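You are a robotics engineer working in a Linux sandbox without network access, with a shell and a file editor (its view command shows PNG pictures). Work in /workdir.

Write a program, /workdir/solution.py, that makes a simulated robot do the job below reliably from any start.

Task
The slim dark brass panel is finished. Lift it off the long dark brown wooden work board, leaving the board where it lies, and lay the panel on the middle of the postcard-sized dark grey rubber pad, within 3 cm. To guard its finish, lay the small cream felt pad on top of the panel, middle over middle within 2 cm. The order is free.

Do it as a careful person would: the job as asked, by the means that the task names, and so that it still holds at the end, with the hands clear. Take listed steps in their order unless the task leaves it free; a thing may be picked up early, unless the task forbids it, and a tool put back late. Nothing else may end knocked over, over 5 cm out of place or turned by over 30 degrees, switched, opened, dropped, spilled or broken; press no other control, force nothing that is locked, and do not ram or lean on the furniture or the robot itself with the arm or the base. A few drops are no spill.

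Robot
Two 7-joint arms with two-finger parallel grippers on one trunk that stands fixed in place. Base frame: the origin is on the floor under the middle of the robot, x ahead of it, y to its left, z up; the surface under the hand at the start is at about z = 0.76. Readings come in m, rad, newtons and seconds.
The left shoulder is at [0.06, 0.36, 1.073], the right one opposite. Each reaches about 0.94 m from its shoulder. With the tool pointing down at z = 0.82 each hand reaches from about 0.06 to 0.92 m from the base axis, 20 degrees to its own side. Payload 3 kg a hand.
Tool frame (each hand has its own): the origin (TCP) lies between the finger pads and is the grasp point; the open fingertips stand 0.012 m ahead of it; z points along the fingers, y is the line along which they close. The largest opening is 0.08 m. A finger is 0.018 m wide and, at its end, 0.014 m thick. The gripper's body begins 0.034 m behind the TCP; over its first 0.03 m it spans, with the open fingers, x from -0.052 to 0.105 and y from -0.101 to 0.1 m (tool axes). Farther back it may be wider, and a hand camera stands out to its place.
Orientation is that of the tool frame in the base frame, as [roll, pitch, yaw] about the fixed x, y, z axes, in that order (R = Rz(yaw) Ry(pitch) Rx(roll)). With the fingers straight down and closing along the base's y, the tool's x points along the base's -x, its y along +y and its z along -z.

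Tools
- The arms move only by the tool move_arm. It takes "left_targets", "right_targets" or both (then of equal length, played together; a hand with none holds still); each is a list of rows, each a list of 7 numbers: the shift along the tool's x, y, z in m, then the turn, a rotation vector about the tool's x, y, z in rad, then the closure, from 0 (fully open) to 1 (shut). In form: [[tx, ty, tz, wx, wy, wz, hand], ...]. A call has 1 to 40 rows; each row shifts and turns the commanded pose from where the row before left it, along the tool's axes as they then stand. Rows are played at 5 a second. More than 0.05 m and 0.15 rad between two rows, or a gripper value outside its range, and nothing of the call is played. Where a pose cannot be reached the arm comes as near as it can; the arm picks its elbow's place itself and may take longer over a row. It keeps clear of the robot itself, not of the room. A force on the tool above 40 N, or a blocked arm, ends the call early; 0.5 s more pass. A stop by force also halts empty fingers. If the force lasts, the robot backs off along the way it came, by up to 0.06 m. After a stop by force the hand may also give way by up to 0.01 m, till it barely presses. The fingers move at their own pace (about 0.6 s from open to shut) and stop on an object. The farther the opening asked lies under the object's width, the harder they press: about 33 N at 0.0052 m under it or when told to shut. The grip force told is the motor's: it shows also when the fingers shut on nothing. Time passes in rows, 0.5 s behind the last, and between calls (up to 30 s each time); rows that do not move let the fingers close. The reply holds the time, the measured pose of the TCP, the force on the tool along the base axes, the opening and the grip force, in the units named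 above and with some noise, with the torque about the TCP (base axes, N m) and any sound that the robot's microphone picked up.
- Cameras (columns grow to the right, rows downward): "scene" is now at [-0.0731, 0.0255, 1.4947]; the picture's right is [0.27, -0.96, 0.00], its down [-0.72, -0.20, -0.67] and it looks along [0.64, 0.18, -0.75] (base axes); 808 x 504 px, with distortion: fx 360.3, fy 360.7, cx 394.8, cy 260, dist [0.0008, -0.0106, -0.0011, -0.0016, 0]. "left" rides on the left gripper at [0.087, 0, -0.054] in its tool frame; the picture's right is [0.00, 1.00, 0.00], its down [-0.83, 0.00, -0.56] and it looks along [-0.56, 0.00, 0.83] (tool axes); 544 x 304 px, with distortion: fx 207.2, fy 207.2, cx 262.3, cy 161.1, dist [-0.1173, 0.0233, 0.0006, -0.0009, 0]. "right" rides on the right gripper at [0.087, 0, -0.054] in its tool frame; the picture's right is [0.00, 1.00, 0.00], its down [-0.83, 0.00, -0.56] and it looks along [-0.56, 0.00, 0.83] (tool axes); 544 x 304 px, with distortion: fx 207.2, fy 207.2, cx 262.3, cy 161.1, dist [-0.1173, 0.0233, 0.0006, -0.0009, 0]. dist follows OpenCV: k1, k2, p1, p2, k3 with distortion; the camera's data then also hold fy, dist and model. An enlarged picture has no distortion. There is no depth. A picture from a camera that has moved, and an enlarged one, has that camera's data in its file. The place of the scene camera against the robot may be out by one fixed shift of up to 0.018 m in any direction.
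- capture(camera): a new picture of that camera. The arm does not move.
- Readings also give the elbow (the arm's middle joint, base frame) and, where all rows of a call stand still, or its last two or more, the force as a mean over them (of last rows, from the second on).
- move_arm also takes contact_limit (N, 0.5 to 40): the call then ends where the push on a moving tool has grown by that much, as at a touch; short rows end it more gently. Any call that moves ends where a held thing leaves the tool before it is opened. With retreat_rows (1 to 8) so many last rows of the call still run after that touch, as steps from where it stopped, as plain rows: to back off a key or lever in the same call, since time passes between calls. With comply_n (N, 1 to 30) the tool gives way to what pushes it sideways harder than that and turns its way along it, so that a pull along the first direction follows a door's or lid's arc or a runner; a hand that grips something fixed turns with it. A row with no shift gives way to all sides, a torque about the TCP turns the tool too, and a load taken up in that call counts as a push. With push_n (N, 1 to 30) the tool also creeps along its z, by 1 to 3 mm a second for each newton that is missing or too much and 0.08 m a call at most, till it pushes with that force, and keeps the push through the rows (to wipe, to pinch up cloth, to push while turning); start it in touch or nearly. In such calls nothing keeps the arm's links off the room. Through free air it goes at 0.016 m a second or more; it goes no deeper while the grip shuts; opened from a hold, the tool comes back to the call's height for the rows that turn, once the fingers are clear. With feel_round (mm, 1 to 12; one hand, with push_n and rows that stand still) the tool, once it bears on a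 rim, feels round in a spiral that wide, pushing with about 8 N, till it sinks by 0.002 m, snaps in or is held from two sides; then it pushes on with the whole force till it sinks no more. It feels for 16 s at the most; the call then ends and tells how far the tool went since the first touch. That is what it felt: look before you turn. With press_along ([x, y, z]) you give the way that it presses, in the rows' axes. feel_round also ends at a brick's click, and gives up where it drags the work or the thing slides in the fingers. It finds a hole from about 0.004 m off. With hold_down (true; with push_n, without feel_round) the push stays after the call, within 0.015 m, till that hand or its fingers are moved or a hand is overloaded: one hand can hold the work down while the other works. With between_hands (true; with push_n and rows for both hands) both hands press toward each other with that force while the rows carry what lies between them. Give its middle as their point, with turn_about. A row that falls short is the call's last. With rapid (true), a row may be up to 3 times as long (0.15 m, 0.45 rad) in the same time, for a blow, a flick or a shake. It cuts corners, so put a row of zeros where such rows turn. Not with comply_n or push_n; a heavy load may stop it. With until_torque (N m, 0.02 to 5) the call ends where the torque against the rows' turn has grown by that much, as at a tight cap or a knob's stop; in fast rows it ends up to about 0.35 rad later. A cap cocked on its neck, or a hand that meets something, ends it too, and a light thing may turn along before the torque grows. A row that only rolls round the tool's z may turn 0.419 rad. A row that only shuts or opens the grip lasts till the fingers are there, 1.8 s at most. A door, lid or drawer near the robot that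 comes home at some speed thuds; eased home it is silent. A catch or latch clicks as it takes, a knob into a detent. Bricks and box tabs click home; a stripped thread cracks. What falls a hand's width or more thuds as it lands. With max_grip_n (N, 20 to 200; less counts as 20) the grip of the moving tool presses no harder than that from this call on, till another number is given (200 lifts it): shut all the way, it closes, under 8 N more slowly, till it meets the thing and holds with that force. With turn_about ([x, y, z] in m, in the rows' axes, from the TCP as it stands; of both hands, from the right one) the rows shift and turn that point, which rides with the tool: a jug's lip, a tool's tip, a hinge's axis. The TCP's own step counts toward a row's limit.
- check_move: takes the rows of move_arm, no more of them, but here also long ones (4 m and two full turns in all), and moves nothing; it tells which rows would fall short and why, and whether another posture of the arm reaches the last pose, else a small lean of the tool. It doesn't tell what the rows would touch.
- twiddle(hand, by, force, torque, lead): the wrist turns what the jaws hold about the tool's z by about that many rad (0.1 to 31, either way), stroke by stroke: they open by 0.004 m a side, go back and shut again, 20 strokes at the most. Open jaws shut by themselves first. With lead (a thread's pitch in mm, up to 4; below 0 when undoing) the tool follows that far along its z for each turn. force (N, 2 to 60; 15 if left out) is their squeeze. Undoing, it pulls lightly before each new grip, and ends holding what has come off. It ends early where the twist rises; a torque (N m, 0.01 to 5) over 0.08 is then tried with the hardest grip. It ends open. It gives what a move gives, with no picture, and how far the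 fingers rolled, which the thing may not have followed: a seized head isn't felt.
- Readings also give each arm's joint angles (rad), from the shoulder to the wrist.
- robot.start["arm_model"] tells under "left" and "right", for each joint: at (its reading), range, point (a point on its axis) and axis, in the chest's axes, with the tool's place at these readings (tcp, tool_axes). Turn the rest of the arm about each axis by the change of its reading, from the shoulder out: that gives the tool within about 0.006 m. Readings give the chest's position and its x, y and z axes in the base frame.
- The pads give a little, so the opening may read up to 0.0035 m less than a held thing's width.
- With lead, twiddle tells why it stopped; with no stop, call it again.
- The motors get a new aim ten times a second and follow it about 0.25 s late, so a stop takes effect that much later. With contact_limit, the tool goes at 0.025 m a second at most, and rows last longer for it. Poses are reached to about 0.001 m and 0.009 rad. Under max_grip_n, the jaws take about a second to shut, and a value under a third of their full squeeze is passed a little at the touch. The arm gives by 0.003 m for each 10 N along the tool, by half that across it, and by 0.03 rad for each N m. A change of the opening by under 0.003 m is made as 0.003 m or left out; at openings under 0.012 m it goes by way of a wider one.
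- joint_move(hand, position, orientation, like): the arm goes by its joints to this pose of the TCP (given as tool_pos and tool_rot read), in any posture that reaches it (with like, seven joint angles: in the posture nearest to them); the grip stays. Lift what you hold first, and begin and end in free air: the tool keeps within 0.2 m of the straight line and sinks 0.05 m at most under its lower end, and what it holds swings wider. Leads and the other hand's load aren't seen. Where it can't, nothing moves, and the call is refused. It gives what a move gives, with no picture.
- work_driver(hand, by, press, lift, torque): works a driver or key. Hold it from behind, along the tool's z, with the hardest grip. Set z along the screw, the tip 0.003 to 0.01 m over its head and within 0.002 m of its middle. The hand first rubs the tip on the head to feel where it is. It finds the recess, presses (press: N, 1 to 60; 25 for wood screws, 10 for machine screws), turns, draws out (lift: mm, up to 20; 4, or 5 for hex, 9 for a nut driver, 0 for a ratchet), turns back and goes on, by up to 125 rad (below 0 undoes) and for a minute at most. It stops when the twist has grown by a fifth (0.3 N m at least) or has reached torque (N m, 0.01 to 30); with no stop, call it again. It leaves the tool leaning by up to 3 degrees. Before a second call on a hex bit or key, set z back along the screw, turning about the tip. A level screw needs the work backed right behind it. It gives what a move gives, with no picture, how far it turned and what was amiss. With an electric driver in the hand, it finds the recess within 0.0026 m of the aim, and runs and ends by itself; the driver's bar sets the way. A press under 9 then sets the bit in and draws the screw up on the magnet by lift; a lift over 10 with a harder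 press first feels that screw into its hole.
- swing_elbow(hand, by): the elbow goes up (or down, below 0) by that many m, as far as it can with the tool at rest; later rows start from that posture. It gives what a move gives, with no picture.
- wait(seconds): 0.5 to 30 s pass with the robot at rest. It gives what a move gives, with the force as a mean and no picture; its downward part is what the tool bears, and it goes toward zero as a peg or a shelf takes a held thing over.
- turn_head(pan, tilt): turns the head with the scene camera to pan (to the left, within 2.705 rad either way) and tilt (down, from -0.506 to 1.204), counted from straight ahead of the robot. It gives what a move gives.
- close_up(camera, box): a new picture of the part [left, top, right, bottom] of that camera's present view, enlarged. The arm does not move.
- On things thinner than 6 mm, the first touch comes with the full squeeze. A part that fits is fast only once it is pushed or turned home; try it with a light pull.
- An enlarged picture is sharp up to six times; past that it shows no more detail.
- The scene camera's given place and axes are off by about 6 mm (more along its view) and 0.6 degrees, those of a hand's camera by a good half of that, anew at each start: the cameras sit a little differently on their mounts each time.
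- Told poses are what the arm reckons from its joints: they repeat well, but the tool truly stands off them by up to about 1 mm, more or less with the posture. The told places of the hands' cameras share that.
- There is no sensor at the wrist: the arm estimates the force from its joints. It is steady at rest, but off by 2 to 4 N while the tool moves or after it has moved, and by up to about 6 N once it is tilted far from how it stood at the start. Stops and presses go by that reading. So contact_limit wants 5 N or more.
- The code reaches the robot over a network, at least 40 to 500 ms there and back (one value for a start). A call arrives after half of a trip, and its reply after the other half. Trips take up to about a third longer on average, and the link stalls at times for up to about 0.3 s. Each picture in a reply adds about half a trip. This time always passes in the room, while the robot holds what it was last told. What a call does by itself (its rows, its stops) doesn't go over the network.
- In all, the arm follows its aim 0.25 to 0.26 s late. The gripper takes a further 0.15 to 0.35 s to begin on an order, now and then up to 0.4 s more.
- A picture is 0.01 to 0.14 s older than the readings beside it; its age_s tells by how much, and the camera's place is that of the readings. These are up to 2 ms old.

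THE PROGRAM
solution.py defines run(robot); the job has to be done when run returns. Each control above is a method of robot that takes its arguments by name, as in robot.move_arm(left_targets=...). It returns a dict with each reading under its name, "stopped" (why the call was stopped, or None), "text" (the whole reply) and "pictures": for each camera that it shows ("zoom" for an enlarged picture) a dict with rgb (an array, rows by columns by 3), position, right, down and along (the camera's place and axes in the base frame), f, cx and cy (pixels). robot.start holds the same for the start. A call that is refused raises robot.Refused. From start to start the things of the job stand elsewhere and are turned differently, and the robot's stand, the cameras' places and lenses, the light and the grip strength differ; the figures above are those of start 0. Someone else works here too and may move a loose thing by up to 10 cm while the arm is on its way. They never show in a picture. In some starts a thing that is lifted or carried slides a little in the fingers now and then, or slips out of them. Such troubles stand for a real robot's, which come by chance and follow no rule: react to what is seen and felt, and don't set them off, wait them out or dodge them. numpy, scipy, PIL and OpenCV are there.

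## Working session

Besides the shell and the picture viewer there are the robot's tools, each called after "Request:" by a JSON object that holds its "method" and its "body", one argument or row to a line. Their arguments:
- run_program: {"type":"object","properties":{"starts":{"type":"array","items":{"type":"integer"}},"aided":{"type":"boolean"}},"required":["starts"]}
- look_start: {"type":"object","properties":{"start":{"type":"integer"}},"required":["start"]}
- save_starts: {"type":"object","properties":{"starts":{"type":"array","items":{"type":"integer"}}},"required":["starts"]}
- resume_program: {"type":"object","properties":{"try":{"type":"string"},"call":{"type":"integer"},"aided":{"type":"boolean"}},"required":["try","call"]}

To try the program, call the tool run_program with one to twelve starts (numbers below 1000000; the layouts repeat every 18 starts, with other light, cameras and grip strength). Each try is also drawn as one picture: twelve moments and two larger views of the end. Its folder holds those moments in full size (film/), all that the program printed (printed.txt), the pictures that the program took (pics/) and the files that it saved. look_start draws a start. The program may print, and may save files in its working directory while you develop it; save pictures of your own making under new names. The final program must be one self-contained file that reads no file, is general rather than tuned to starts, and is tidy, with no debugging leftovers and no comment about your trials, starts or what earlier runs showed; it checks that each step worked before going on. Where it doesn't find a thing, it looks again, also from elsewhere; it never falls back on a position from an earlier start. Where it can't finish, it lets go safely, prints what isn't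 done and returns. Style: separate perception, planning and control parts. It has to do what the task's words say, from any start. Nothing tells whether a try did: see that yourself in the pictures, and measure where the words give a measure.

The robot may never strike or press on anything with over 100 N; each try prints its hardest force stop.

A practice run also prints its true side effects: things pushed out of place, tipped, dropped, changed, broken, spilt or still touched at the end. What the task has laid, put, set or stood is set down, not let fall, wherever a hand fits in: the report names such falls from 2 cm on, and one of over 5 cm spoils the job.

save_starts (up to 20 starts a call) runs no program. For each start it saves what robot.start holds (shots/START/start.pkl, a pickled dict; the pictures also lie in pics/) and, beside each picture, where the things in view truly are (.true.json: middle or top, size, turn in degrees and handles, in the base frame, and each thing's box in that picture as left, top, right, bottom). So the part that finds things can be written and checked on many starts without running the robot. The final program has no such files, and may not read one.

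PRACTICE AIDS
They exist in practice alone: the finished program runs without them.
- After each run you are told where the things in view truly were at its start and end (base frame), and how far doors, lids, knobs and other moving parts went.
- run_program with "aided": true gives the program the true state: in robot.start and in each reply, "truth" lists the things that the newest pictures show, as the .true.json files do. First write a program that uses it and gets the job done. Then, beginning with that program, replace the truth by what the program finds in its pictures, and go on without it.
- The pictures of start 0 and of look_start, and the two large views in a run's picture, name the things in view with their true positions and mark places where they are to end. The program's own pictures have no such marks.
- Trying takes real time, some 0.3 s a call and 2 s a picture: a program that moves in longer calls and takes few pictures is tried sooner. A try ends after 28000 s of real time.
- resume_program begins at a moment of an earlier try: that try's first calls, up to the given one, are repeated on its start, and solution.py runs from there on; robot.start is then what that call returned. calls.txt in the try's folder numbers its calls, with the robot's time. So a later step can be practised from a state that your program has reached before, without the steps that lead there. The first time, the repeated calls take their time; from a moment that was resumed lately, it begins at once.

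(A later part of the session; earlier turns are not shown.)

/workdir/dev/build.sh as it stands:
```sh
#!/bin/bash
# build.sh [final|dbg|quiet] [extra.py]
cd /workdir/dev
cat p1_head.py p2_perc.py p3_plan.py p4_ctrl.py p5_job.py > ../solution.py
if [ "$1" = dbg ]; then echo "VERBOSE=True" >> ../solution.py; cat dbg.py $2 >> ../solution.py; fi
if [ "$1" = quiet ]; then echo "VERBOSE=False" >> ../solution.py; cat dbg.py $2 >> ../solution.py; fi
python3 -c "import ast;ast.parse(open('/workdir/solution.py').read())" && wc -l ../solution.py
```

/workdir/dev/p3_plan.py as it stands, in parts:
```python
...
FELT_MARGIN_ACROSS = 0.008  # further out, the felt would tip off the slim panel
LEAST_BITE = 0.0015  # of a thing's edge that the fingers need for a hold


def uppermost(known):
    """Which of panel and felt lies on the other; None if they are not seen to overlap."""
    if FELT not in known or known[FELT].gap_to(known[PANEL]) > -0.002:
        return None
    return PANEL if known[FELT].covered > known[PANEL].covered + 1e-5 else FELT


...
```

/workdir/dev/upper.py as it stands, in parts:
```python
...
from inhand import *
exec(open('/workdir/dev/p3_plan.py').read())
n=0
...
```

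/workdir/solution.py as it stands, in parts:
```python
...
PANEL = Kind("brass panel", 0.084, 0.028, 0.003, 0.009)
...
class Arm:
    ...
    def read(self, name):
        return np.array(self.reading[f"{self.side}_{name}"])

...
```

```bash
cd /workdir; python3 - <<'E'
import re
p='dev/p3_plan.py'
s=open(p).read()
s=s.replace("""LEAST_BITE = 0.0015  # of a thing's edge that the fingers need for a hold
""","""LEAST_BITE = 0.0015  # of a thing's edge that the fingers need for a hold
LEAST_COVER = 6e-5  # area of the felt that must be hidden before the panel counts as lying on it
""")
s=s.replace("known[PANEL].covered + 1e-5 else","known[PANEL].covered + LEAST_COVER else")
open(p,'w').write(s)
E
dev/build.sh final; awk 'length>110{print FILENAME": "FNR": "length}' solution.py
python3 - <<'E'
import ast,re
src=open('/workdir/solution.py').read()
t=ast.parse(src)
names=set()
for n in ast.walk(t):
    if isinstance(n,(ast.FunctionDef,ast.ClassDef)): names.add(n.name)
for n in t.body:
    if isinstance(n,ast.Assign):
        for x in n.targets:
            for y in ast.walk(x):
                if isinstance(y,ast.Name): names.add(y.id)
    if isinstance(n,(ast.Import,ast.ImportFrom)):
        for a in n.names: names.add(a.asname or a.name)
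for k in sorted(names):
    c=len(re.findall(r'\b'+re.escape(k)+r'\b',src))
    if c<2: print('unused',k)
E
grep -n -i -E "truth|open\(|pickle|debug|VERBOSE|start [0-9]" solution.py; sed -n 355,368p solution.py; sed -n 500,515p solution.py
```

```text
935 ../solution.py
unused run
    turning = (turned(np.eye(2), first_yaw) - turned(np.eye(2), second_yaw)).T
    errors = [np.linalg.solve(turning, first[kind].xy - second[kind].xy)
              for kind in (PAD, PANEL, FELT) if kind in first and kind in second]
    errors = [error for error in errors if np.linalg.norm(error) < 0.013]
    return np.median(errors, axis=0) if errors else None


# ------------------------------------------------------------------ planning

REACH = 0.78  # from a shoulder, on the level, with the fingers pointing down
PANEL_MARGIN = 0.018  # well within the 3 cm that the task allows
FELT_MARGIN = 0.011  # well within its 2 cm
FELT_MARGIN_ACROSS = 0.008  # further out, the felt would tip off the slim panel
LEAST_BITE = 0.0015  # of a thing's edge that the fingers need for a hold
        on_the_way = [crowding(replace(thing, xy=thing.xy + share * shift)) for share in (0.3, 0.6, 1)]
        off_bench = max(0.04 - room_at(thing.xy + shift, bench, []), 0)
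        return np.mean(on_the_way) + on_the_way[-1] + 0.02 * np.linalg.norm(shift) + 0.1 * off_bench

    return min(shifts, key=cost)


def vantage(goal, yaw):
    """Where a loaded hand sees the near end of its goal, clear of the load."""
    return goal.xy + (0.068 - goal.kind.length / 2) * heading(yaw)


# ------------------------------------------------------------------- control

CARRY = 0.03  # heights of the fingertips over the bench
LAST_LOOK = 0.04
```

Request:
{"method": "run_program", "body": {
  "starts": [108,109,110,111,112,113,114,115,116]
}}

```text
start 108: the program ran to its end; ended at 157 s after 95 calls; force stops 0; side effects: none; picture: runs/015_start108/film.png
truly, at the start (base frame, m): brass control plate middle [0.58, -0.022, 0.768], turned -90.0 degrees; parts pad middle [0.654, 0.433, 0.761], turned 177.0 degrees; felt pad middle [0.627, 0.13, 0.762], turned -90.0 degrees; sanding block middle [0.82, -0.152, 0.773], turned -20.0 degrees; rosewood blank middle [0.58, -0.022, 0.763], turned -90.0 degrees; guitar pick middle [0.781, 0.358, 0.761], turned 60.0 degrees; guitar pick middle [0.783, 0.484, 0.761], turned -40.0 degrees; guitar pick middle [0.809, 0.428, 0.761], turned 10.0 degrees; buffing cloth middle [0.853, 0.128, 0.763], its own corners [[0.746, 0.224, 0.763], [0.754, 0.027, 0.763], [0.953, 0.035, 0.763], [0.945, 0.232, 0.763]], 100% lying open; guitar pick middle [0.798, 0.541, 0.761], turned -90.0 degrees; cross screwdriver middle [0.8, -0.51, 0.775], turned -82.0 degrees; brass slide middle [1.03, -0.28, 0.79], turned -90.0 degrees; hex key middle [1.03, -0.01, 0.762], turned -80.0 degrees; guitar jack plug middle [0.88, 0.478, 0.767], turned 177.0 degrees; flat screwdriver middle [0.855, -0.51,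 0.775], turned -86.0 degrees
truly, at the end (base frame, m): brass control plate middle [0.654, 0.431, 0.764], turned -2.0 degrees; parts pad middle [0.654, 0.431, 0.761], turned 178.0 degrees; felt pad middle [0.645, 0.431, 0.767], turned 1.0 degrees; guitar pick middle [0.783, 0.484, 0.761], turned -40.0 degrees; guitar pick middle [0.781, 0.358, 0.761], turned 60.0 degrees; guitar pick middle [0.809, 0.428, 0.761], turned 10.0 degrees; guitar pick middle [0.798, 0.541, 0.761], turned -90.0 degrees; guitar jack plug middle [0.88, 0.478, 0.767], turned 177.0 degrees; foam wax applicator middle [0.97, 0.51, 0.773]; buffing cloth middle [0.853, 0.128, 0.763], its own corners [[0.746, 0.224, 0.763], [0.754, 0.027, 0.763], [0.953, 0.035, 0.763], [0.945, 0.232, 0.763]], 100% lying open; guitar bass knob middle [0.917, 0.72, 0.819], turned to 300.0 degrees (shut 0.0, open 300.0)
truly, parts that move: guitar bass knob turns from 0 (shut) to 300 (open) degrees: 300 at the start, 300 to 300 on the way, 300 at the end; guitar tone knob turns from 0 (shut) to 300 (open) degrees: 300 at the start, 300 to 300 on the way, 300 at the end; guitar volume knob turns from 0 (shut) to 300 (open) degrees: 300 at the start, 300 to 300 on the way, 300 at the end
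Looking again: the thing has slipped out of the fingers.
Looking again: the thing has slipped out of the fingers.
Done: the panel lies on the middle of the rubber pad.
Done: the felt pad lies on the middle of the panel.

start 109: the program ran to its end; ended at 123 s after 68 calls; force stops 0; side effects: none; picture: runs/015_start109/film.png
truly, at the start (base frame, m): brass control plate middle [0.48, 0.034, 0.768], turned -90.0 degrees; parts pad middle [0.412, 0.276, 0.761], turned -54.0 degrees; felt pad middle [0.596, 0.134, 0.762], turned -90.0 degrees; guitar pick middle [0.681, 0.358, 0.761], turned 60.0 degrees; guitar pick middle [0.709, 0.428, 0.761], turned 10.0 degrees; guitar pick middle [0.683, 0.484, 0.761], turned -40.0 degrees; sanding block middle [0.72, -0.096, 0.773], turned -20.0 degrees; guitar pick middle [0.698, 0.541, 0.761], turned -90.0 degrees; guitar jack plug middle [0.78, 0.478, 0.767], turned 177.0 degrees; rosewood blank middle [0.48, 0.034, 0.763], turned -90.0 degrees; buffing cloth middle [0.753, 0.128, 0.763], its own corners [[0.646, 0.224, 0.763], [0.654, 0.028, 0.763], [0.853, 0.035, 0.763], [0.845, 0.232, 0.763]], 100% lying open; foam wax applicator middle [0.87, 0.51, 0.773]; guitar lead middle [0.946, 0.236, 0.812]; brass slide middle [0.93, -0.28, 0.79], turned -90.0 degrees; hex key middle [0.93, -0.01, 0.762], turned -80.0 degrees
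truly, at the end (base frame, m): brass control plate middle [0.413, 0.275, 0.764], turned -54.0 degrees; parts pad middle [0.412, 0.276, 0.761], turned -54.0 degrees; felt pad middle [0.413, 0.275, 0.767], turned -50.0 degrees; rosewood blank middle [0.48, 0.034, 0.763], turned -90.0 degrees; guitar pick middle [0.681, 0.358, 0.761], turned 60.0 degrees; guitar pick middle [0.709, 0.428, 0.761], turned 10.0 degrees; guitar pick middle [0.683, 0.484, 0.761], turned -40.0 degrees; buffing cloth middle [0.753, 0.128, 0.763], its own corners [[0.646, 0.224, 0.763], [0.654, 0.028, 0.763], [0.853, 0.035, 0.763], [0.845, 0.232, 0.763]], 100% lying open; guitar pick middle [0.698, 0.541, 0.761], turned -90.0 degrees
Looking again: the thing has slipped out of the fingers.
Done: the panel lies on the middle of the rubber pad.
Done: the felt pad lies on the middle of the panel.

start 110: the program ran to its end; ended at 104 s after 55 calls; force stops 0; side effects: none; picture: runs/015_start110/film.png
truly, at the start (base frame, m): brass control plate middle [0.58, 0.079, 0.768], turned -90.0 degrees; parts pad middle [0.661, 0.502, 0.761], turned 129.0 degrees; felt pad middle [0.454, 0.177, 0.762], turned -90.0 degrees; rosewood blank middle [0.58, 0.079, 0.763], turned -90.0 degrees; sanding block middle [0.82, -0.051, 0.773], turned -20.0 degrees; buffing cloth middle [0.853, 0.178, 0.763], its own corners [[0.746, 0.275, 0.763], [0.754, 0.078, 0.763], [0.953, 0.085, 0.763], [0.945, 0.282, 0.763]], 100% lying open; guitar pick middle [0.781, 0.408, 0.761], turned 60.0 degrees
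truly, at the end (base frame, m): brass control plate middle [0.661, 0.5, 0.764], turned -52.0 degrees; parts pad middle [0.661, 0.502, 0.761], turned 129.0 degrees; felt pad middle [0.661, 0.5, 0.767], turned -49.0 degrees; guitar pick middle [0.783, 0.534, 0.761], turned -40.0 degrees; guitar pick middle [0.781, 0.408, 0.761], turned 60.0 degrees; guitar pick middle [0.809, 0.478, 0.761], turned 10.0 degrees; guitar pick middle [0.798, 0.591, 0.761], turned -90.0 degrees; guitar jack plug middle [0.88, 0.528, 0.767], turned 177.0 degrees; foam wax applicator middle [0.97, 0.56, 0.773]; guitar bass knob middle [0.916, 0.77, 0.819], turned to 300.0 degrees (shut 0.0, open 300.0); buffing cloth middle [0.853, 0.178, 0.763], its own corners [[0.746, 0.275, 0.763], [0.754, 0.078, 0.763], [0.953, 0.085, 0.763], [0.945, 0.282, 0.763]], 100% lying open; guitar tone knob middle [0.966, 0.774, 0.823], turned to 300.0 degrees (shut 0.0, open 300.0); wax tin middle [1.065, 0.51, 0.769], turned -90.0 degrees
truly, parts that move: guitar bass knob turns from 0 (shut) to 300 (open) degrees: 300 at the start, 300 to 300 on the way, 300 at the end; guitar tone knob turns from 0 (shut) to 300 (open) degrees: 300 at the start, 300 to 300 on the way, 300 at the end; guitar volume knob turns from 0 (shut) to 300 (open) degrees: 300 at the start, 300 to 300 on the way, 300 at the end
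Done: the panel lies on the middle of the rubber pad.
Done: the felt pad lies on the middle of the panel.

start 111: the program ran to its end; ended at 178 s after 109 calls; force stops 0; side effects: none; picture: runs/015_start111/film.png
truly, at the start (base frame, m): brass control plate middle [0.678, -0.1, 0.768], turned -90.0 degrees; parts pad middle [0.58, 0.375, 0.761], turned -77.0 degrees; felt pad middle [0.66, 0.056, 0.762], turned -90.0 degrees; rosewood blank middle [0.678, -0.1, 0.763], turned -90.0 degrees; guitar pick middle [0.781, 0.408, 0.761], turned 60.0 degrees; cross screwdriver middle [0.8, -0.46, 0.775], turned -82.0 degrees; sanding block middle [0.918, -0.23, 0.773], turned -20.0 degrees; buffing cloth middle [0.853, 0.178, 0.763], its own corners [[0.746, 0.274, 0.763], [0.754, 0.077, 0.763], [0.953, 0.085, 0.763], [0.945, 0.282, 0.763]], 100% lying open; flat screwdriver middle [0.855, -0.46, 0.775], turned -86.0 degrees; guitar pick middle [0.81, 0.478, 0.761], turned 10.0 degrees
truly, at the end (base frame, m): brass control plate middle [0.583, 0.374, 0.764], turned -77.0 degrees; parts pad middle [0.583, 0.376, 0.761], turned -77.0 degrees; felt pad middle [0.583, 0.374, 0.767], turned -72.0 degrees; guitar pick middle [0.781, 0.408, 0.761], turned 60.0 degrees; guitar pick middle [0.81, 0.478, 0.761], turned 10.0 degrees; guitar pick middle [0.783, 0.534, 0.761], turned -40.0 degrees; guitar pick middle [0.798, 0.591, 0.761], turned -90.0 degrees; guitar jack plug middle [0.88, 0.528, 0.767], turned 177.0 degrees; buffing cloth middle [0.853, 0.178, 0.763], its own corners [[0.746, 0.274, 0.763], [0.754, 0.077, 0.763], [0.953, 0.085, 0.763], [0.945, 0.282, 0.763]], 100% lying open
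Looking again: the thing has slipped out of the fingers.
Looking again: the thing has slipped out of the fingers.
Looking again: the thing has slipped out of the fingers.
Done: the panel lies on the middle of the rubber pad.
Done: the felt pad lies on the middle of the panel.

start 112: the program ran to its end; ended at 96 s after 53 calls; force stops 0; side effects: none; picture: runs/015_start112/film.png
truly, at the start (base frame, m): brass control plate middle [0.626, -0.1, 0.768], turned -90.0 degrees; parts pad middle [0.643, 0.22, 0.761], turned 148.0 degrees; felt pad middle [0.513, 0.005, 0.762], turned -90.0 degrees; rosewood blank middle [0.626, -0.1, 0.763], turned -90.0 degrees; guitar pick middle [0.781, 0.408, 0.761], turned 60.0 degrees; buffing cloth middle [0.853, 0.178, 0.763], its own corners [[0.746, 0.274, 0.763], [0.754, 0.077, 0.763], [0.953, 0.085, 0.763], [0.945, 0.282, 0.763]], 100% lying open; guitar pick middle [0.81, 0.478, 0.761], turned 10.0 degrees; guitar pick middle [0.783, 0.534, 0.761], turned -40.0 degrees
truly, at the end (base frame, m): brass control plate middle [0.645, 0.219, 0.764], turned -32.0 degrees; parts pad middle [0.643, 0.22, 0.761], turned 148.0 degrees; felt pad middle [0.646, 0.222, 0.767], turned -26.0 degrees; buffing cloth middle [0.853, 0.178, 0.763], its own corners [[0.746, 0.274, 0.763], [0.754, 0.077, 0.763], [0.953, 0.085, 0.763], [0.945, 0.282, 0.763]], 100% lying open; guitar pick middle [0.781, 0.408, 0.761], turned 60.0 degrees; guitar pick middle [0.81, 0.478, 0.761], turned 10.0 degrees; rosewood blank middle [0.625, -0.1, 0.763], turned -90.0 degrees; guitar pick middle [0.783, 0.534, 0.761], turned -40.0 degrees; guitar jack plug middle [0.88, 0.528, 0.767], turned 177.0 degrees; guitar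 lead middle [1.046, 0.286, 0.812]; guitar pick middle [0.798, 0.591, 0.761], turned -90.0 degrees
Done: the panel lies on the middle of the rubber pad.
Done: the felt pad lies on the middle of the panel.

start 113: the program ran to its end; ended at 119 s after 70 calls; force stops 0; side effects: none; picture: runs/015_start113/film.png
truly, at the start (base frame, m): brass control plate middle [0.58, -0.139, 0.768], turned -90.0 degrees; parts pad middle [0.642, 0.141, 0.761], turned 64.0 degrees; felt pad middle [0.505, 0.128, 0.762], turned -90.0 degrees; rosewood blank middle [0.58, -0.139, 0.763], turned -90.0 degrees; sanding block middle [0.82, -0.269, 0.773], turned -20.0 degrees; cross screwdriver middle [0.8, -0.46, 0.775], turned -82.0 degrees; flat screwdriver middle [0.855, -0.46, 0.775], turned -86.0 degrees; pliers middle [0.938, -0.48, 0.768], turned 85.0 degrees; guitar pick middle [0.781, 0.408, 0.761], turned 60.0 degrees
truly, at the end (base frame, m): brass control plate middle [0.643, 0.142, 0.764], turned -116.0 degrees; parts pad middle [0.642, 0.141, 0.761], turned 64.0 degrees; felt pad middle [0.645, 0.145, 0.767], turned -111.0 degrees; buffing cloth middle [0.853, 0.178, 0.763], its own corners [[0.746, 0.275, 0.763], [0.754, 0.078, 0.763], [0.953, 0.085, 0.763], [0.945, 0.282, 0.763]], 100% lying open; rosewood blank middle [0.581, -0.139, 0.763], turned -90.0 degrees; guitar pick middle [0.781, 0.408, 0.761], turned 60.0 degrees; guitar pick middle [0.809, 0.478, 0.761], turned 10.0 degrees; hex key middle [1.03, 0.04, 0.762], turned -80.0 degrees
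Looking again: the thing has slipped out of the fingers.
Done: the panel lies on the middle of the rubber pad.
Done: the felt pad lies on the middle of the panel.

start 114: the program ran to its end; ended at 83 s after 51 calls; force stops 0; side effects: none; picture: runs/015_start114/film.png
truly, at the start (base frame, m): brass control plate middle [0.468, -0.1, 0.768], turned -90.0 degrees; parts pad middle [0.587, 0.124, 0.761], turned -81.0 degrees; felt pad middle [0.628, -0.055, 0.762], turned -90.0 degrees; rosewood blank middle [0.468, -0.1, 0.763], turned -90.0 degrees; sanding block middle [0.708, -0.23, 0.773], turned -20.0 degrees; guitar pick middle [0.731, 0.408, 0.761], turned 60.0 degrees; buffing cloth middle [0.803, 0.178, 0.763], its own corners [[0.696, 0.275, 0.763], [0.704, 0.078, 0.763], [0.903, 0.085, 0.763], [0.895, 0.282, 0.763]], 100% lying open; guitar pick middle [0.759, 0.478, 0.761], turned 10.0 degrees; guitar pick middle [0.733, 0.534, 0.761], turned -40.0 degrees; cross screwdriver middle [0.75, -0.46, 0.775], turned -82.0 degrees; guitar jack plug middle [0.83, 0.528, 0.767], turned 177.0 degrees
truly, at the end (base frame, m): brass control plate middle [0.588, 0.118, 0.764], turned -82.0 degrees; parts pad middle [0.587, 0.124, 0.761], turned -81.0 degrees; felt pad middle [0.589, 0.116, 0.767], turned -77.0 degrees; buffing cloth middle [0.803, 0.178, 0.763], its own corners [[0.696, 0.275, 0.763], [0.704, 0.078, 0.763], [0.903, 0.085, 0.763], [0.895, 0.282, 0.763]], 100% lying open; rosewood blank middle [0.467, -0.1, 0.763], turned -90.0 degrees; guitar pick middle [0.731, 0.408, 0.761], turned 60.0 degrees; sanding block middle [0.708, -0.23, 0.773], turned -20.0 degrees; hex key middle [0.98, 0.04, 0.762], turned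 -80.0 degrees; guitar pick middle [0.759, 0.478, 0.761], turned 10.0 degrees
Done: the panel lies on the middle of the rubber pad.
Done: the felt pad lies on the middle of the panel.

start 115: the program ran to its end; ended at 178 s after 93 calls; force stops 0; side effects: none; picture: runs/015_start115/film.png
truly, at the start (base frame, m): brass control plate middle [0.48, -0.118, 0.768], turned -90.0 degrees; parts pad middle [0.387, 0.327, 0.761], turned -80.0 degrees; felt pad middle [0.366, -0.061, 0.762], turned -90.0 degrees; rosewood blank middle [0.48, -0.118, 0.763], turned -90.0 degrees; sanding block middle [0.72, -0.248, 0.773], turned -20.0 degrees; guitar pick middle [0.681, 0.358, 0.761], turned 60.0 degrees; buffing cloth middle [0.753, 0.128, 0.763], its own corners [[0.646, 0.224, 0.763], [0.654, 0.028, 0.763], [0.853, 0.035, 0.763], [0.845, 0.232, 0.763]], 100% lying open; cross screwdriver middle [0.7, -0.51, 0.775], turned -82.0 degrees; guitar pick middle [0.709, 0.428, 0.761], turned 10.0 degrees; flat screwdriver middle [0.755, -0.51, 0.775], turned -86.0 degrees; guitar pick middle [0.683, 0.484, 0.761], turned -40.0 degrees; guitar jack plug middle [0.78, 0.478, 0.767], turned 177.0 degrees; brass slide middle [0.93, -0.28, 0.79], turned -90.0 degrees; guitar pick middle [0.698, 0.541, 0.761], turned -90.0 degrees; guitar lead middle [0.946, 0.236, 0.812]
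truly, at the end (base frame, m): brass control plate middle [0.385, 0.326, 0.764], turned -77.0 degrees; parts pad middle [0.387, 0.327, 0.761], turned -80.0 degrees; felt pad middle [0.383, 0.324, 0.767], turned -73.0 degrees; guitar pick middle [0.681, 0.358, 0.761], turned 60.0 degrees; guitar pick middle [0.683, 0.484, 0.761], turned -40.0 degrees; guitar pick middle [0.709, 0.428, 0.761], turned 10.0 degrees; guitar pick middle [0.698, 0.541, 0.761], turned -90.0 degrees
Looking again: the thing has slipped out of the fingers.
Looking again: the thing has slipped out of the fingers.
Done: the panel lies on the middle of the rubber pad.
Done: the felt pad lies on the middle of the panel.

start 116: the program ran to its end; ended at 249 s after 116 calls; force stops 0; side effects: none; picture: runs/015_start116/film.png
truly, at the start (base frame, m): brass control plate middle [0.58, -0.191, 0.768], turned -90.0 degrees; parts pad middle [0.574, 0.279, 0.761], turned 149.0 degrees; felt pad middle [0.696, -0.246, 0.762], turned -90.0 degrees; rosewood blank middle [0.58, -0.191, 0.763], turned -90.0 degrees; buffing cloth middle [0.853, 0.128, 0.763], its own corners [[0.746, 0.224, 0.763], [0.754, 0.027, 0.763], [0.953, 0.035, 0.763], [0.945, 0.232, 0.763]], 100% lying open; guitar pick middle [0.781, 0.358, 0.761], turned 60.0 degrees; sanding block middle [0.82, -0.321, 0.773], turned -20.0 degrees; cross screwdriver middle [0.8, -0.51, 0.775], turned -82.0 degrees; guitar pick middle [0.809, 0.428, 0.761], turned 10.0 degrees; guitar lead middle [1.046, 0.236, 0.812]; flat screwdriver middle [0.855, -0.51, 0.775], turned -86.0 degrees
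truly, at the end (base frame, m): brass control plate middle [0.575, 0.277, 0.764], turned -31.0 degrees; parts pad middle [0.574, 0.279, 0.761], turned 149.0 degrees; felt pad middle [0.573, 0.279, 0.767], turned -27.0 degrees; guitar pick middle [0.781, 0.358, 0.761], turned 60.0 degrees; guitar pick middle [0.809, 0.428, 0.761], turned 10.0 degrees; guitar pick middle [0.783, 0.484, 0.761], turned -40.0 degrees; buffing cloth middle [0.853, 0.128, 0.763], its own corners [[0.746, 0.224, 0.763], [0.754, 0.027, 0.763], [0.953, 0.035, 0.763], [0.945, 0.232, 0.763]], 100% lying open; guitar pick middle [0.798, 0.541, 0.761], turned -90.0 degrees; guitar jack plug middle [0.88, 0.478, 0.767], turned 177.0 degrees
Looking again: the thing has slipped out of the fingers.
Looking again: the thing has slipped out of the fingers.
Done: the panel lies on the middle of the rubber pad.
Done: the felt pad lies on the middle of the panel.
```

Request:
{"method": "run_program", "body": {
  "starts": [117,118,119,120,121,122,123,124,125]
}}

```text
start 117: the program ran to its end; ended at 136 s after 73 calls; force stops 0; side effects: none; picture: runs/016_start117/film.png
truly, at the start (base frame, m): brass control plate middle [0.536, -0.2, 0.768], turned -90.0 degrees; parts pad middle [0.553, 0.125, 0.761], turned 73.0 degrees; felt pad middle [0.462, -0.251, 0.762], turned -90.0 degrees; rosewood blank middle [0.536, -0.2, 0.763], turned -90.0 degrees; sanding block middle [0.776, -0.33, 0.773], turned -20.0 degrees; buffing cloth middle [0.853, 0.078, 0.763], its own corners [[0.746, 0.174, 0.763], [0.754, -0.023, 0.763], [0.953, -0.015, 0.763], [0.945, 0.182, 0.763]], 100% lying open; cross screwdriver middle [0.8, -0.56, 0.775], turned -82.0 degrees; guitar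 pick middle [0.781, 0.308, 0.761], turned 60.0 degrees; flat screwdriver middle [0.855, -0.56, 0.775], turned -86.0 degrees; guitar pick middle [0.809, 0.378, 0.761], turned 10.0 degrees
truly, at the end (base frame, m): brass control plate middle [0.555, 0.126, 0.764], turned -108.0 degrees; parts pad middle [0.553, 0.125, 0.761], turned 73.0 degrees; felt pad middle [0.557, 0.132, 0.767], turned -104.0 degrees; guitar pick middle [0.781, 0.308, 0.761], turned 60.0 degrees; buffing cloth middle [0.853, 0.078, 0.763], its own corners [[0.746, 0.174, 0.763], [0.754, -0.023, 0.763], [0.953, -0.015, 0.763], [0.945, 0.182, 0.763]], 100% lying open; rosewood blank middle [0.535, -0.2, 0.763], turned -90.0 degrees; guitar pick middle [0.809, 0.378, 0.761], turned 10.0 degrees; guitar pick middle [0.783, 0.434, 0.761], turned -40.0 degrees
Looking again: the thing has slipped out of the fingers.
Done: the panel lies on the middle of the rubber pad.
Done: the felt pad lies on the middle of the panel.

start 118: the program ran to its end; ended at 85 s after 51 calls; force stops 0; side effects: none; picture: runs/016_start118/film.png
truly, at the start (base frame, m): brass control plate middle [0.58, -0.1, 0.768], turned -90.0 degrees; parts pad middle [0.608, 0.151, 0.761], turned 72.0 degrees; felt pad middle [0.52, 0.115, 0.762], turned -90.0 degrees; rosewood blank middle [0.58, -0.1, 0.763], turned -90.0 degrees; sanding block middle [0.82, -0.23, 0.773], turned -20.0 degrees; buffing cloth middle [0.803, 0.178, 0.763], its own corners [[0.696, 0.275, 0.763], [0.704, 0.078, 0.763], [0.903, 0.085, 0.763], [0.895, 0.282, 0.763]], 100% lying open; guitar pick middle [0.731, 0.408, 0.761], turned 60.0 degrees; cross screwdriver middle [0.75, -0.46, 0.775], turned -82.0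 degrees; flat screwdriver middle [0.805, -0.46, 0.775], turned -86.0 degrees; brass slide middle [0.98, -0.23, 0.79], turned -90.0 degrees; guitar pick middle [0.759, 0.478, 0.761], turned 10.0 degrees
truly, at the end (base frame, m): brass control plate middle [0.605, 0.147, 0.764], turned -109.0 degrees; parts pad middle [0.608, 0.151, 0.761], turned 72.0 degrees; felt pad middle [0.603, 0.146, 0.767], turned -104.0 degrees; buffing cloth middle [0.803, 0.178, 0.763], its own corners [[0.696, 0.275, 0.763], [0.704, 0.078, 0.763], [0.903, 0.085, 0.763], [0.895, 0.282, 0.763]], 100% lying open; rosewood blank middle [0.582, -0.1, 0.763], turned -90.0 degrees; guitar pick middle [0.731, 0.408, 0.761], turned 60.0 degrees; guitar pick middle [0.759, 0.478, 0.761], turned 10.0 degrees; hex key middle [0.98, 0.04, 0.762], turned -80.0 degrees; guitar lead middle [0.996, 0.286, 0.812]
Done: the panel lies on the middle of the rubber pad.
Done: the felt pad lies on the middle of the panel.

start 119: the program ran to its end; ended at 89 s after 49 calls; force stops 0; side effects: none; picture: runs/016_start119/film.png
truly, at the start (base frame, m): brass control plate middle [0.587, -0.1, 0.768], turned -90.0 degrees; parts pad middle [0.484, 0.124, 0.761], turned -132.0 degrees; felt pad middle [0.594, 0.106, 0.762], turned -90.0 degrees; rosewood blank middle [0.587, -0.1, 0.763], turned -90.0 degrees; guitar pick middle [0.731, 0.408, 0.761], turned 60.0 degrees; buffing cloth middle [0.803, 0.178, 0.763], its own corners [[0.696, 0.274, 0.763], [0.704, 0.077, 0.763], [0.903, 0.085, 0.763], [0.895, 0.282, 0.763]], 100% lying open; guitar pick middle [0.76, 0.478, 0.761], turned 10.0 degrees; sanding block middle [0.827, -0.23, 0.773], turned -20.0 degrees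; cross screwdriver middle [0.75, -0.46, 0.775], turned -82.0 degrees; guitar pick middle [0.733, 0.534, 0.761], turned -40.0 degrees; guitar jack plug middle [0.83, 0.528, 0.767], turned 177.0 degrees; flat screwdriver middle [0.805, -0.46, 0.775], turned -86.0 degrees; guitar pick middle [0.748, 0.591, 0.761], turned -90.0 degrees; guitar lead middle [0.996, 0.286, 0.812]
truly, at the end (base frame, m): brass control plate middle [0.486, 0.124, 0.764], turned -132.0 degrees; parts pad middle [0.484, 0.124, 0.761], turned -132.0 degrees; felt pad middle [0.485, 0.123, 0.767], turned -128.0 degrees; rosewood blank middle [0.588, -0.1, 0.763], turned -90.0 degrees; buffing cloth middle [0.803, 0.178, 0.763], its own corners [[0.696, 0.274, 0.763], [0.704, 0.077, 0.763], [0.903, 0.085, 0.763], [0.895, 0.282, 0.763]], 100% lying open; guitar pick middle [0.731, 0.408, 0.761], turned 60.0 degrees
Done: the panel lies on the middle of the rubber pad.
Done: the felt pad lies on the middle of the panel.

start 120: the program ran to its end; ended at 98 s after 52 calls; force stops 0; side effects: none; picture: runs/016_start120/film.png
truly, at the start (base frame, m): brass control plate middle [0.48, -0.246, 0.768], turned -90.0 degrees; parts pad middle [0.423, 0.128, 0.761], turned 38.0 degrees; felt pad middle [0.545, -0.025, 0.762], turned -90.0 degrees; rosewood blank middle [0.48, -0.246, 0.763], turned -90.0 degrees; sanding block middle [0.72, -0.376, 0.773], turned -20.0 degrees; cross screwdriver middle [0.7, -0.56, 0.775], turned -82.0 degrees; flat screwdriver middle [0.755, -0.56, 0.775], turned -86.0 degrees
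truly, at the end (base frame, m): brass control plate middle [0.419, 0.122, 0.764], turned -143.0 degrees; parts pad middle [0.423, 0.128, 0.761], turned 38.0 degrees; felt pad middle [0.414, 0.118, 0.767], turned -138.0 degrees; guitar pick middle [0.681, 0.308, 0.761], turned 60.0 degrees; buffing cloth middle [0.753, 0.078, 0.763], its own corners [[0.646, 0.174, 0.763], [0.654, -0.022, 0.763], [0.853, -0.015, 0.763], [0.845, 0.182, 0.763]], 100% lying open; rosewood blank middle [0.481, -0.246, 0.763], turned -90.0 degrees; guitar pick middle [0.709, 0.378, 0.761], turned 10.0 degrees
Done: the panel lies on the middle of the rubber pad.
Done: the felt pad lies on the middle of the panel.

start 121: the program ran to its end; ended at 179 s after 105 calls; force stops 0; side effects: none; picture: runs/016_start121/film.png
truly, at the start (base frame, m): brass control plate middle [0.43, -0.15, 0.768], turned -90.0 degrees; parts pad middle [0.387, 0.269, 0.761], turned -84.0 degrees; felt pad middle [0.572, -0.251, 0.762], turned -90.0 degrees; rosewood blank middle [0.43, -0.15, 0.763], turned -90.0 degrees; buffing cloth middle [0.753, 0.128, 0.763], its own corners [[0.646, 0.225, 0.763], [0.654, 0.028, 0.763], [0.853, 0.035, 0.763], [0.845, 0.232, 0.763]], 100% lying open; sanding block middle [0.67, -0.28, 0.773], turned -20.0 degrees; cross screwdriver middle [0.7, -0.51, 0.775], turned -82.0 degrees; guitar pick middle [0.681, 0.358, 0.761], turned 60.0 degrees; flat screwdriver middle [0.755, -0.51, 0.775], turned -86.0 degrees; guitar pick middle [0.709, 0.428, 0.761], turned 10.0 degrees; guitar lead middle [0.946, 0.236, 0.812]
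truly, at the end (base frame, m): brass control plate middle [0.387, 0.272, 0.764], turned -83.0 degrees; parts pad middle [0.387, 0.269, 0.761], turned -84.0 degrees; felt pad middle [0.387, 0.274, 0.767], turned -79.0 degrees; guitar pick middle [0.681, 0.358, 0.761], turned 60.0 degrees; guitar pick middle [0.709, 0.428, 0.761], turned 10.0 degrees; guitar pick middle [0.683, 0.484, 0.761], turned -40.0 degrees; buffing cloth middle [0.753, 0.128, 0.763], its own corners [[0.646, 0.225, 0.763], [0.654, 0.028, 0.763], [0.853, 0.035, 0.763], [0.845, 0.232, 0.763]], 100% lying open
Looking again: the thing has slipped out of the fingers.
Looking again: the brass panel is not where it should be.
Looking again: the thing has slipped out of the fingers.
Done: the panel lies on the middle of the rubber pad.
Done: the felt pad lies on the middle of the panel.

start 122: the program ran to its end; ended at 97 s after 49 calls; force stops 0; side effects: none; picture: runs/016_start122/film.png
truly, at the start (base frame, m): brass control plate middle [0.478, -0.15, 0.768], turned -90.0 degrees; parts pad middle [0.535, 0.059, 0.761], turned -174.0 degrees; felt pad middle [0.644, 0.008, 0.762], turned -90.0 degrees; rosewood blank middle [0.478, -0.15, 0.763], turned -90.0 degrees; buffing cloth middle [0.803, 0.128, 0.763], its own corners [[0.696, 0.225, 0.763], [0.704, 0.028, 0.763], [0.903, 0.035, 0.763], [0.895, 0.232, 0.763]], 100% lying open; guitar pick middle [0.731, 0.358, 0.761], turned 60.0 degrees; sanding block middle [0.718, -0.28, 0.773], turned -20.0 degrees; guitar pick middle [0.759, 0.428, 0.761], turned 10.0 degrees; guitar pick middle [0.733, 0.484, 0.761], turned -40.0 degrees; cross screwdriver middle [0.75, -0.51, 0.775], turned -82.0 degrees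; guitar jack plug middle [0.83, 0.478, 0.767], turned 177.0 degrees
truly, at the end (base frame, m): brass control plate middle [0.538, 0.061, 0.764], turned -173.0 degrees; parts pad middle [0.535, 0.059, 0.761], turned -174.0 degrees; felt pad middle [0.539, 0.062, 0.767], turned -170.0 degrees; rosewood blank middle [0.478, -0.15, 0.763], turned -90.0 degrees; buffing cloth middle [0.803, 0.128, 0.763], its own corners [[0.696, 0.225, 0.763], [0.704, 0.028, 0.763], [0.903, 0.035, 0.763], [0.895, 0.232, 0.763]], 100% lying open; guitar pick middle [0.731, 0.358, 0.761], turned 60.0 degrees; sanding block middle [0.718, -0.28, 0.773], turned -20.0 degrees
Done: the panel lies on the middle of the rubber pad.
Done: the felt pad lies on the middle of the panel.

start 123: the program ran to its end; ended at 162 s after 93 calls; force stops 0; side effects: none; picture: runs/016_start123/film.png
truly, at the start (base frame, m): brass control plate middle [0.583, -0.1, 0.768], turned -90.0 degrees; parts pad middle [0.509, 0.173, 0.761], turned 13.0 degrees; felt pad middle [0.653, 0.027, 0.762], turned -90.0 degrees; rosewood blank middle [0.583, -0.1, 0.763], turned -90.0 degrees; guitar pick middle [0.731, 0.408, 0.761], turned 60.0 degrees; buffing cloth middle [0.803, 0.178, 0.763], its own corners [[0.696, 0.275, 0.763], [0.704, 0.078, 0.763], [0.903, 0.085, 0.763], [0.895, 0.282, 0.763]], 100% lying open; guitar pick middle [0.759, 0.478, 0.761], turned 10.0 degrees; cross screwdriver middle [0.75, -0.46, 0.775], turned -82.0 degrees; sanding block middle [0.823, -0.23, 0.773], turned -20.0 degrees; guitar pick middle [0.733, 0.534, 0.761], turned -40.0 degrees; guitar jack plug middle [0.83, 0.528, 0.767], turned 177.0 degrees; flat screwdriver middle [0.805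, -0.46, 0.775], turned -86.0 degrees
truly, at the end (base frame, m): brass control plate middle [0.514, 0.176, 0.764], turned 13.0 degrees; parts pad middle [0.509, 0.173, 0.761], turned 13.0 degrees; felt pad middle [0.517, 0.179, 0.767], turned 18.0 degrees; rosewood blank middle [0.586, -0.101, 0.763], turned -90.0 degrees; buffing cloth middle [0.803, 0.178, 0.763], its own corners [[0.696, 0.275, 0.763], [0.704, 0.078, 0.763], [0.903, 0.085, 0.763], [0.895, 0.282, 0.763]], 100% lying open; guitar pick middle [0.731, 0.408, 0.761], turned 60.0 degrees; guitar pick middle [0.759, 0.478, 0.761], turned 10.0 degrees
Looking again: the thing has slipped out of the fingers.
Looking again: the thing has slipped out of the fingers.
Done: the panel lies on the middle of the rubber pad.
Done: the felt pad lies on the middle of the panel.

start 124: the program ran to its end; ended at 90 s after 52 calls; force stops 0; side effects: none; picture: runs/016_start124/film.png
truly, at the start (base frame, m): brass control plate middle [0.53, -0.09, 0.768], turned -90.0 degrees; parts pad middle [0.467, 0.161, 0.761], turned 59.0 degrees; felt pad middle [0.636, -0.072, 0.762], turned -90.0 degrees; rosewood blank middle [0.53, -0.09, 0.763], turned -90.0 degrees; guitar pick middle [0.731, 0.358, 0.761], turned 60.0 degrees; buffing cloth middle [0.803, 0.128, 0.763], its own corners [[0.696, 0.224, 0.763], [0.704, 0.027, 0.763], [0.903, 0.035, 0.763], [0.895, 0.232, 0.763]], 100% lying open; sanding block middle [0.77, -0.22, 0.773], turned -20.0 degrees; cross screwdriver middle [0.75, -0.51, 0.775], turned -82.0 degrees; flat screwdriver middle [0.805, -0.51, 0.775], turned -86.0 degrees; guitar pick middle [0.759, 0.428, 0.761], turned 10.0 degrees; guitar pick middle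 [0.733, 0.484, 0.761], turned -40.0 degrees
truly, at the end (base frame, m): brass control plate middle [0.466, 0.161, 0.764], turned -122.0 degrees; parts pad middle [0.467, 0.161, 0.761], turned 59.0 degrees; felt pad middle [0.462, 0.155, 0.767], turned -119.0 degrees; rosewood blank middle [0.53, -0.09, 0.763], turned -90.0 degrees; guitar pick middle [0.731, 0.358, 0.761], turned 60.0 degrees; buffing cloth middle [0.803, 0.128, 0.763], its own corners [[0.696, 0.224, 0.763], [0.704, 0.027, 0.763], [0.903, 0.035, 0.763], [0.895, 0.232, 0.763]], 100% lying open; guitar pick middle [0.759, 0.428, 0.761], turned 10.0 degrees
Done: the panel lies on the middle of the rubber pad.
Done: the felt pad lies on the middle of the panel.

start 125: the program ran to its end; ended at 109 s after 51 calls; force stops 0; side effects: none; picture: runs/016_start125/film.png
truly, at the start (base frame, m): brass control plate middle [0.538, -0.15, 0.768], turned -90.0 degrees; parts pad middle [0.518, 0.215, 0.761], turned 51.0 degrees; felt pad middle [0.614, -0.08, 0.762], turned -90.0 degrees; rosewood blank middle [0.538, -0.15, 0.763], turned -90.0 degrees; buffing cloth middle [0.753, 0.128, 0.763], its own corners [[0.646, 0.224, 0.763], [0.654, 0.028, 0.763], [0.853, 0.035, 0.763], [0.845, 0.232, 0.763]], 100% lying open; guitar pick middle [0.681, 0.358, 0.761], turned 60.0 degrees; sanding block middle [0.778, -0.28, 0.773], turned -20.0 degrees; cross screwdriver middle [0.7, -0.51, 0.775], turned -82.0 degrees; guitar pick middle [0.709, 0.428, 0.761], turned 10.0 degrees; flat screwdriver middle [0.755, -0.51, 0.775], turned -86.0 degrees; guitar pick middle [0.683, 0.484, 0.761], turned -40.0 degrees; guitar lead middle [0.946, 0.236, 0.812]; guitar jack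 plug middle [0.78, 0.478, 0.767], turned 177.0 degrees; brass slide middle [0.93, -0.28, 0.79], turned -90.0 degrees
truly, at the end (base frame, m): brass control plate middle [0.52, 0.217, 0.764], turned -129.0 degrees; parts pad middle [0.518, 0.215, 0.761], turned 51.0 degrees; felt pad middle [0.522, 0.217, 0.767], turned -125.0 degrees; guitar pick middle [0.681, 0.358, 0.761], turned 60.0 degrees; buffing cloth middle [0.753, 0.128, 0.763], its own corners [[0.646, 0.224, 0.763], [0.654, 0.028, 0.763], [0.853, 0.035, 0.763], [0.845, 0.232, 0.763]], 100% lying open; guitar pick middle [0.709, 0.428, 0.761], turned 10.0 degrees; guitar pick middle [0.683, 0.484, 0.761], turned -40.0 degrees; guitar jack plug middle [0.78, 0.478, 0.767], turned 177.0 degrees; rosewood blank middle [0.54, -0.15, 0.763], turned -89.0 degrees; guitar pick middle [0.698, 0.541, 0.761], turned -90.0 degrees
Done: the panel lies on the middle of the rubber pad.
Done: the felt pad lies on the middle of the panel.
```

View /workdir/runs/015_start111/film.png

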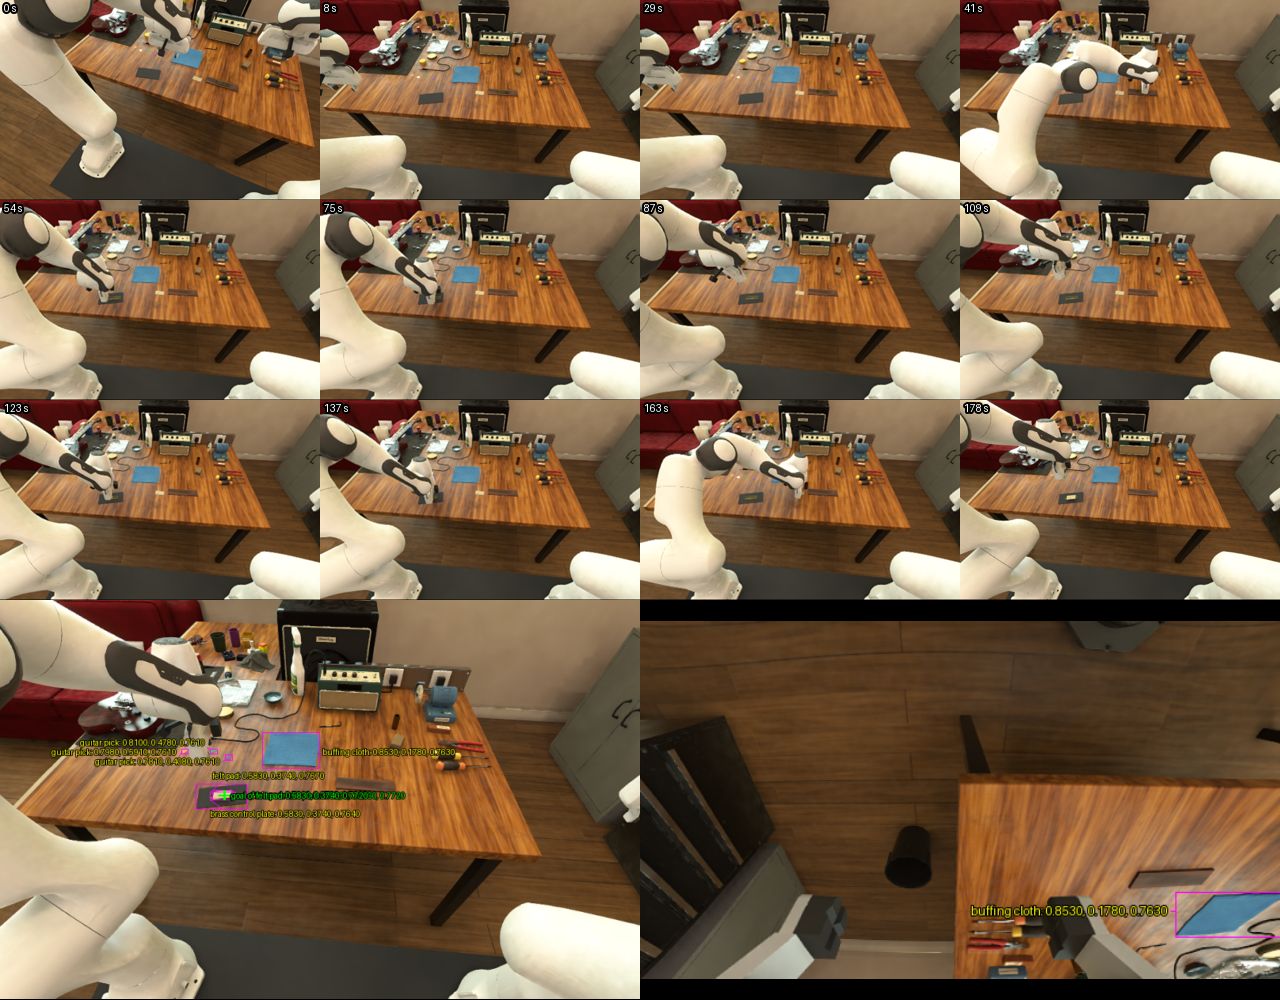

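View /workdir/runs/015_start116/film.png

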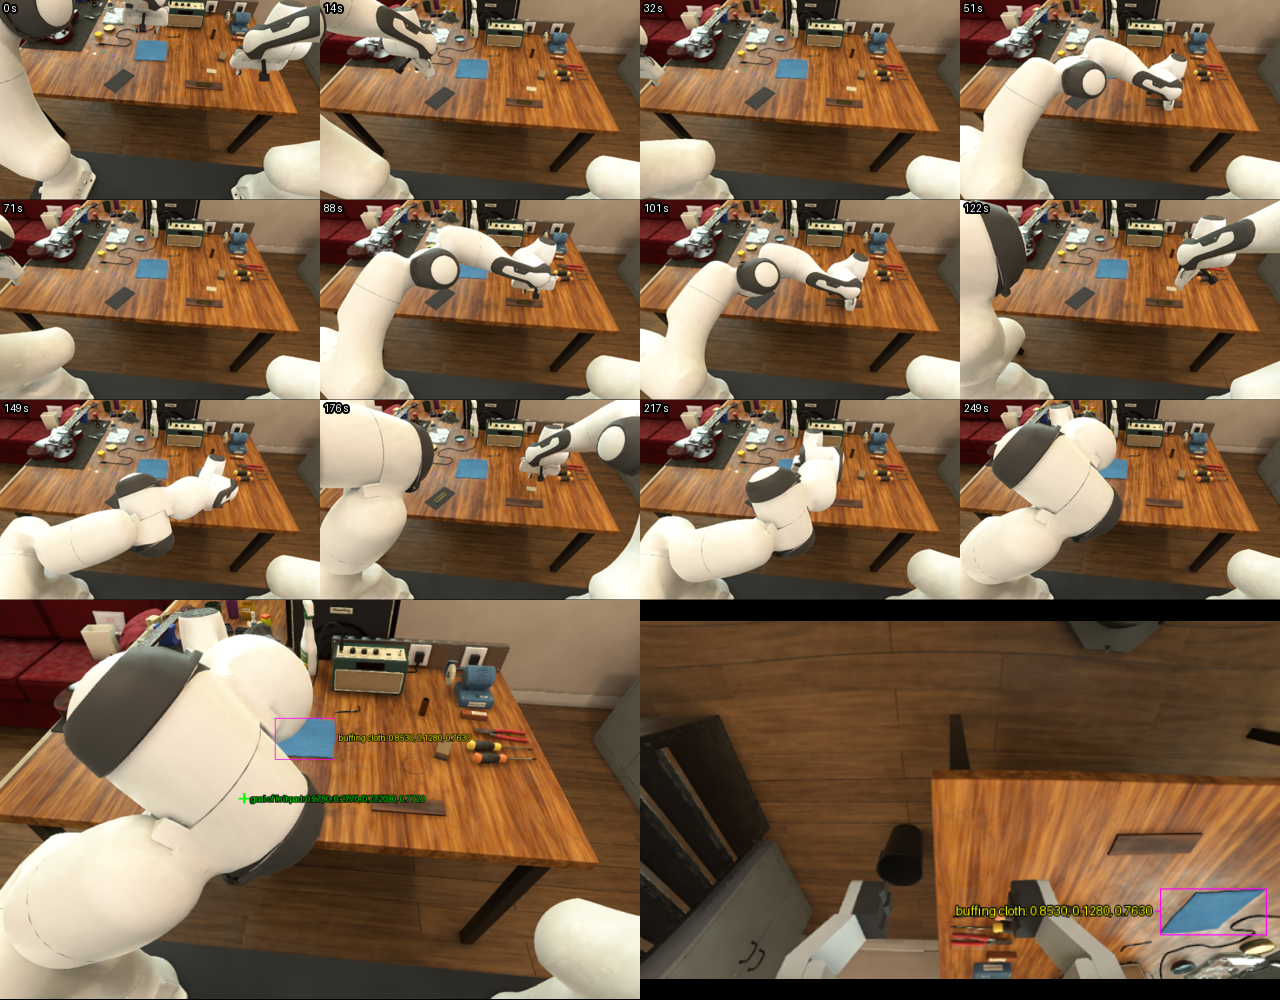

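```bash
cd /workdir; ls runs/016_start121 runs/016_start121/pics | head -80; cut -c1-170 runs/016_start121/calls.txt | head -110
```

```text
runs/016_start121:
calls.txt
film
film.png
pics
printed.txt
solution.py

runs/016_start121/pics:
000_left.json
000_left.png
000_right.json
000_right.png
000_scene.json
000_scene.png
005_scene.json
005_scene.png
006_zoom.json
006_zoom.png
007_zoom.json
007_zoom.png
009_left.json
009_left.png
012_left.json
012_left.png
014_left.json
014_left.png
017_left.json
017_left.png
019_left.json
019_left.png
022_left.json
022_left.png
024_left.json
024_left.png
035_left.json
035_left.png
038_left.json
038_left.png
040_left.json
040_left.png
043_left.json
043_left.png
045_left.json
045_left.png
049_left.json
049_left.png
051_left.json
051_left.png
054_left.json
054_left.png
056_left.json
056_left.png
059_left.json
059_left.png
061_left.json
061_left.png
064_left.json
064_left.png
075_left.json
075_left.png
078_left.json
078_left.png
080_left.json
080_left.png
083_left.json
083_left.png
085_left.json
085_left.png
093_left.json
093_left.png
099_left.json
099_left.png
103_right.json
103_right.png
105_right.json
105_right.png
108_right.json
108_right.png
110_right.json
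1 3.8 s move_arm
2 6.2 s move_arm
3 7.5 s turn_head
4 7.6 s capture
5 7.9 s close_up
6 8.4 s close_up
7 11.5 s move_arm
8 11.6 s capture
9 14.1 s move_arm
10 14.2 s capture
11 18.7 s move_arm
12 18.8 s capture
13 21.3 s move_arm
14 21.4 s capture
15 25.0 s move_arm
16 25.1 s capture
17 29.0 s move_arm
18 29.1 s capture
19 31.0 s move_arm
20 31.1 s capture
21 32.4 s move_arm
22 37.2 s move_arm
23 38.0 s move_arm
24 39.9 s move_arm
25 41.0 s move_arm
26 43.8 s move_arm
27 46.5 s move_arm
28 48.6 s move_arm
29 48.8 s capture
30 51.1 s move_arm
31 51.3 s capture
32 54.4 s move_arm
33 54.5 s capture
34 58.0 s move_arm
35 58.1 s capture
36 59.8 s move_arm
37 59.9 s capture
38 62.8 s move_arm
39 65.0 s move_arm
40 65.2 s capture
41 67.5 s move_arm
42 67.6 s capture
43 70.9 s move_arm
44 71.0 s capture
45 74.4 s move_arm
46 74.5 s capture
47 77.8 s move_arm
48 77.9 s capture
49 81.4 s move_arm
50 81.5 s capture
51 83.1 s move_arm
52 83.3 s capture
53 84.5 s move_arm
54 89.5 s move_arm
55 90.3 s move_arm
56 91.7 s move_arm
57 92.9 s move_arm
58 96.2 s move_arm
59 98.6 s move_arm
60 100.7 s move_arm
61 100.8 s capture
62 103.1 s move_arm
63 103.2 s capture
64 106.1 s move_arm
65 106.2 s capture
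66 110.2 s move_arm
67 110.4 s capture
68 112.1 s move_arm
69 112.2 s capture
70 113.6 s move_arm
71 118.1 s move_arm
72 118.9 s move_arm
73 120.4 s move_arm
74 121.6 s move_arm
75 122.8 s move_arm
76 122.9 s capture
77 124.1 s move_arm
78 128.3 s move_arm
79 129.7 s move_arm
80 131.5 s move_arm
81 131.6 s capture
82 136.4 s move_arm
83 140.0 s move_arm
84 140.1 s capture
85 143.1 s move_arm
86 143.3 s capture
87 145.8 s move_arm
88 145.9 s capture
89 149.8 s move_arm
90 149.9 s capture
91 151.6 s move_arm
92 151.8 s capture
93 153.0 s move_arm
94 158.0 s move_arm
95 158.8 s move_arm
96 161.1 s move_arm
97 162.4 s move_arm
98 168.0 s move_arm
99 168.3 s capture
100 169.9 s move_arm
101 173.9 s move_arm
102 175.3 s move_arm
103 176.8 s move_arm
104 176.9 s capture
105 179.3 s move_arm
```

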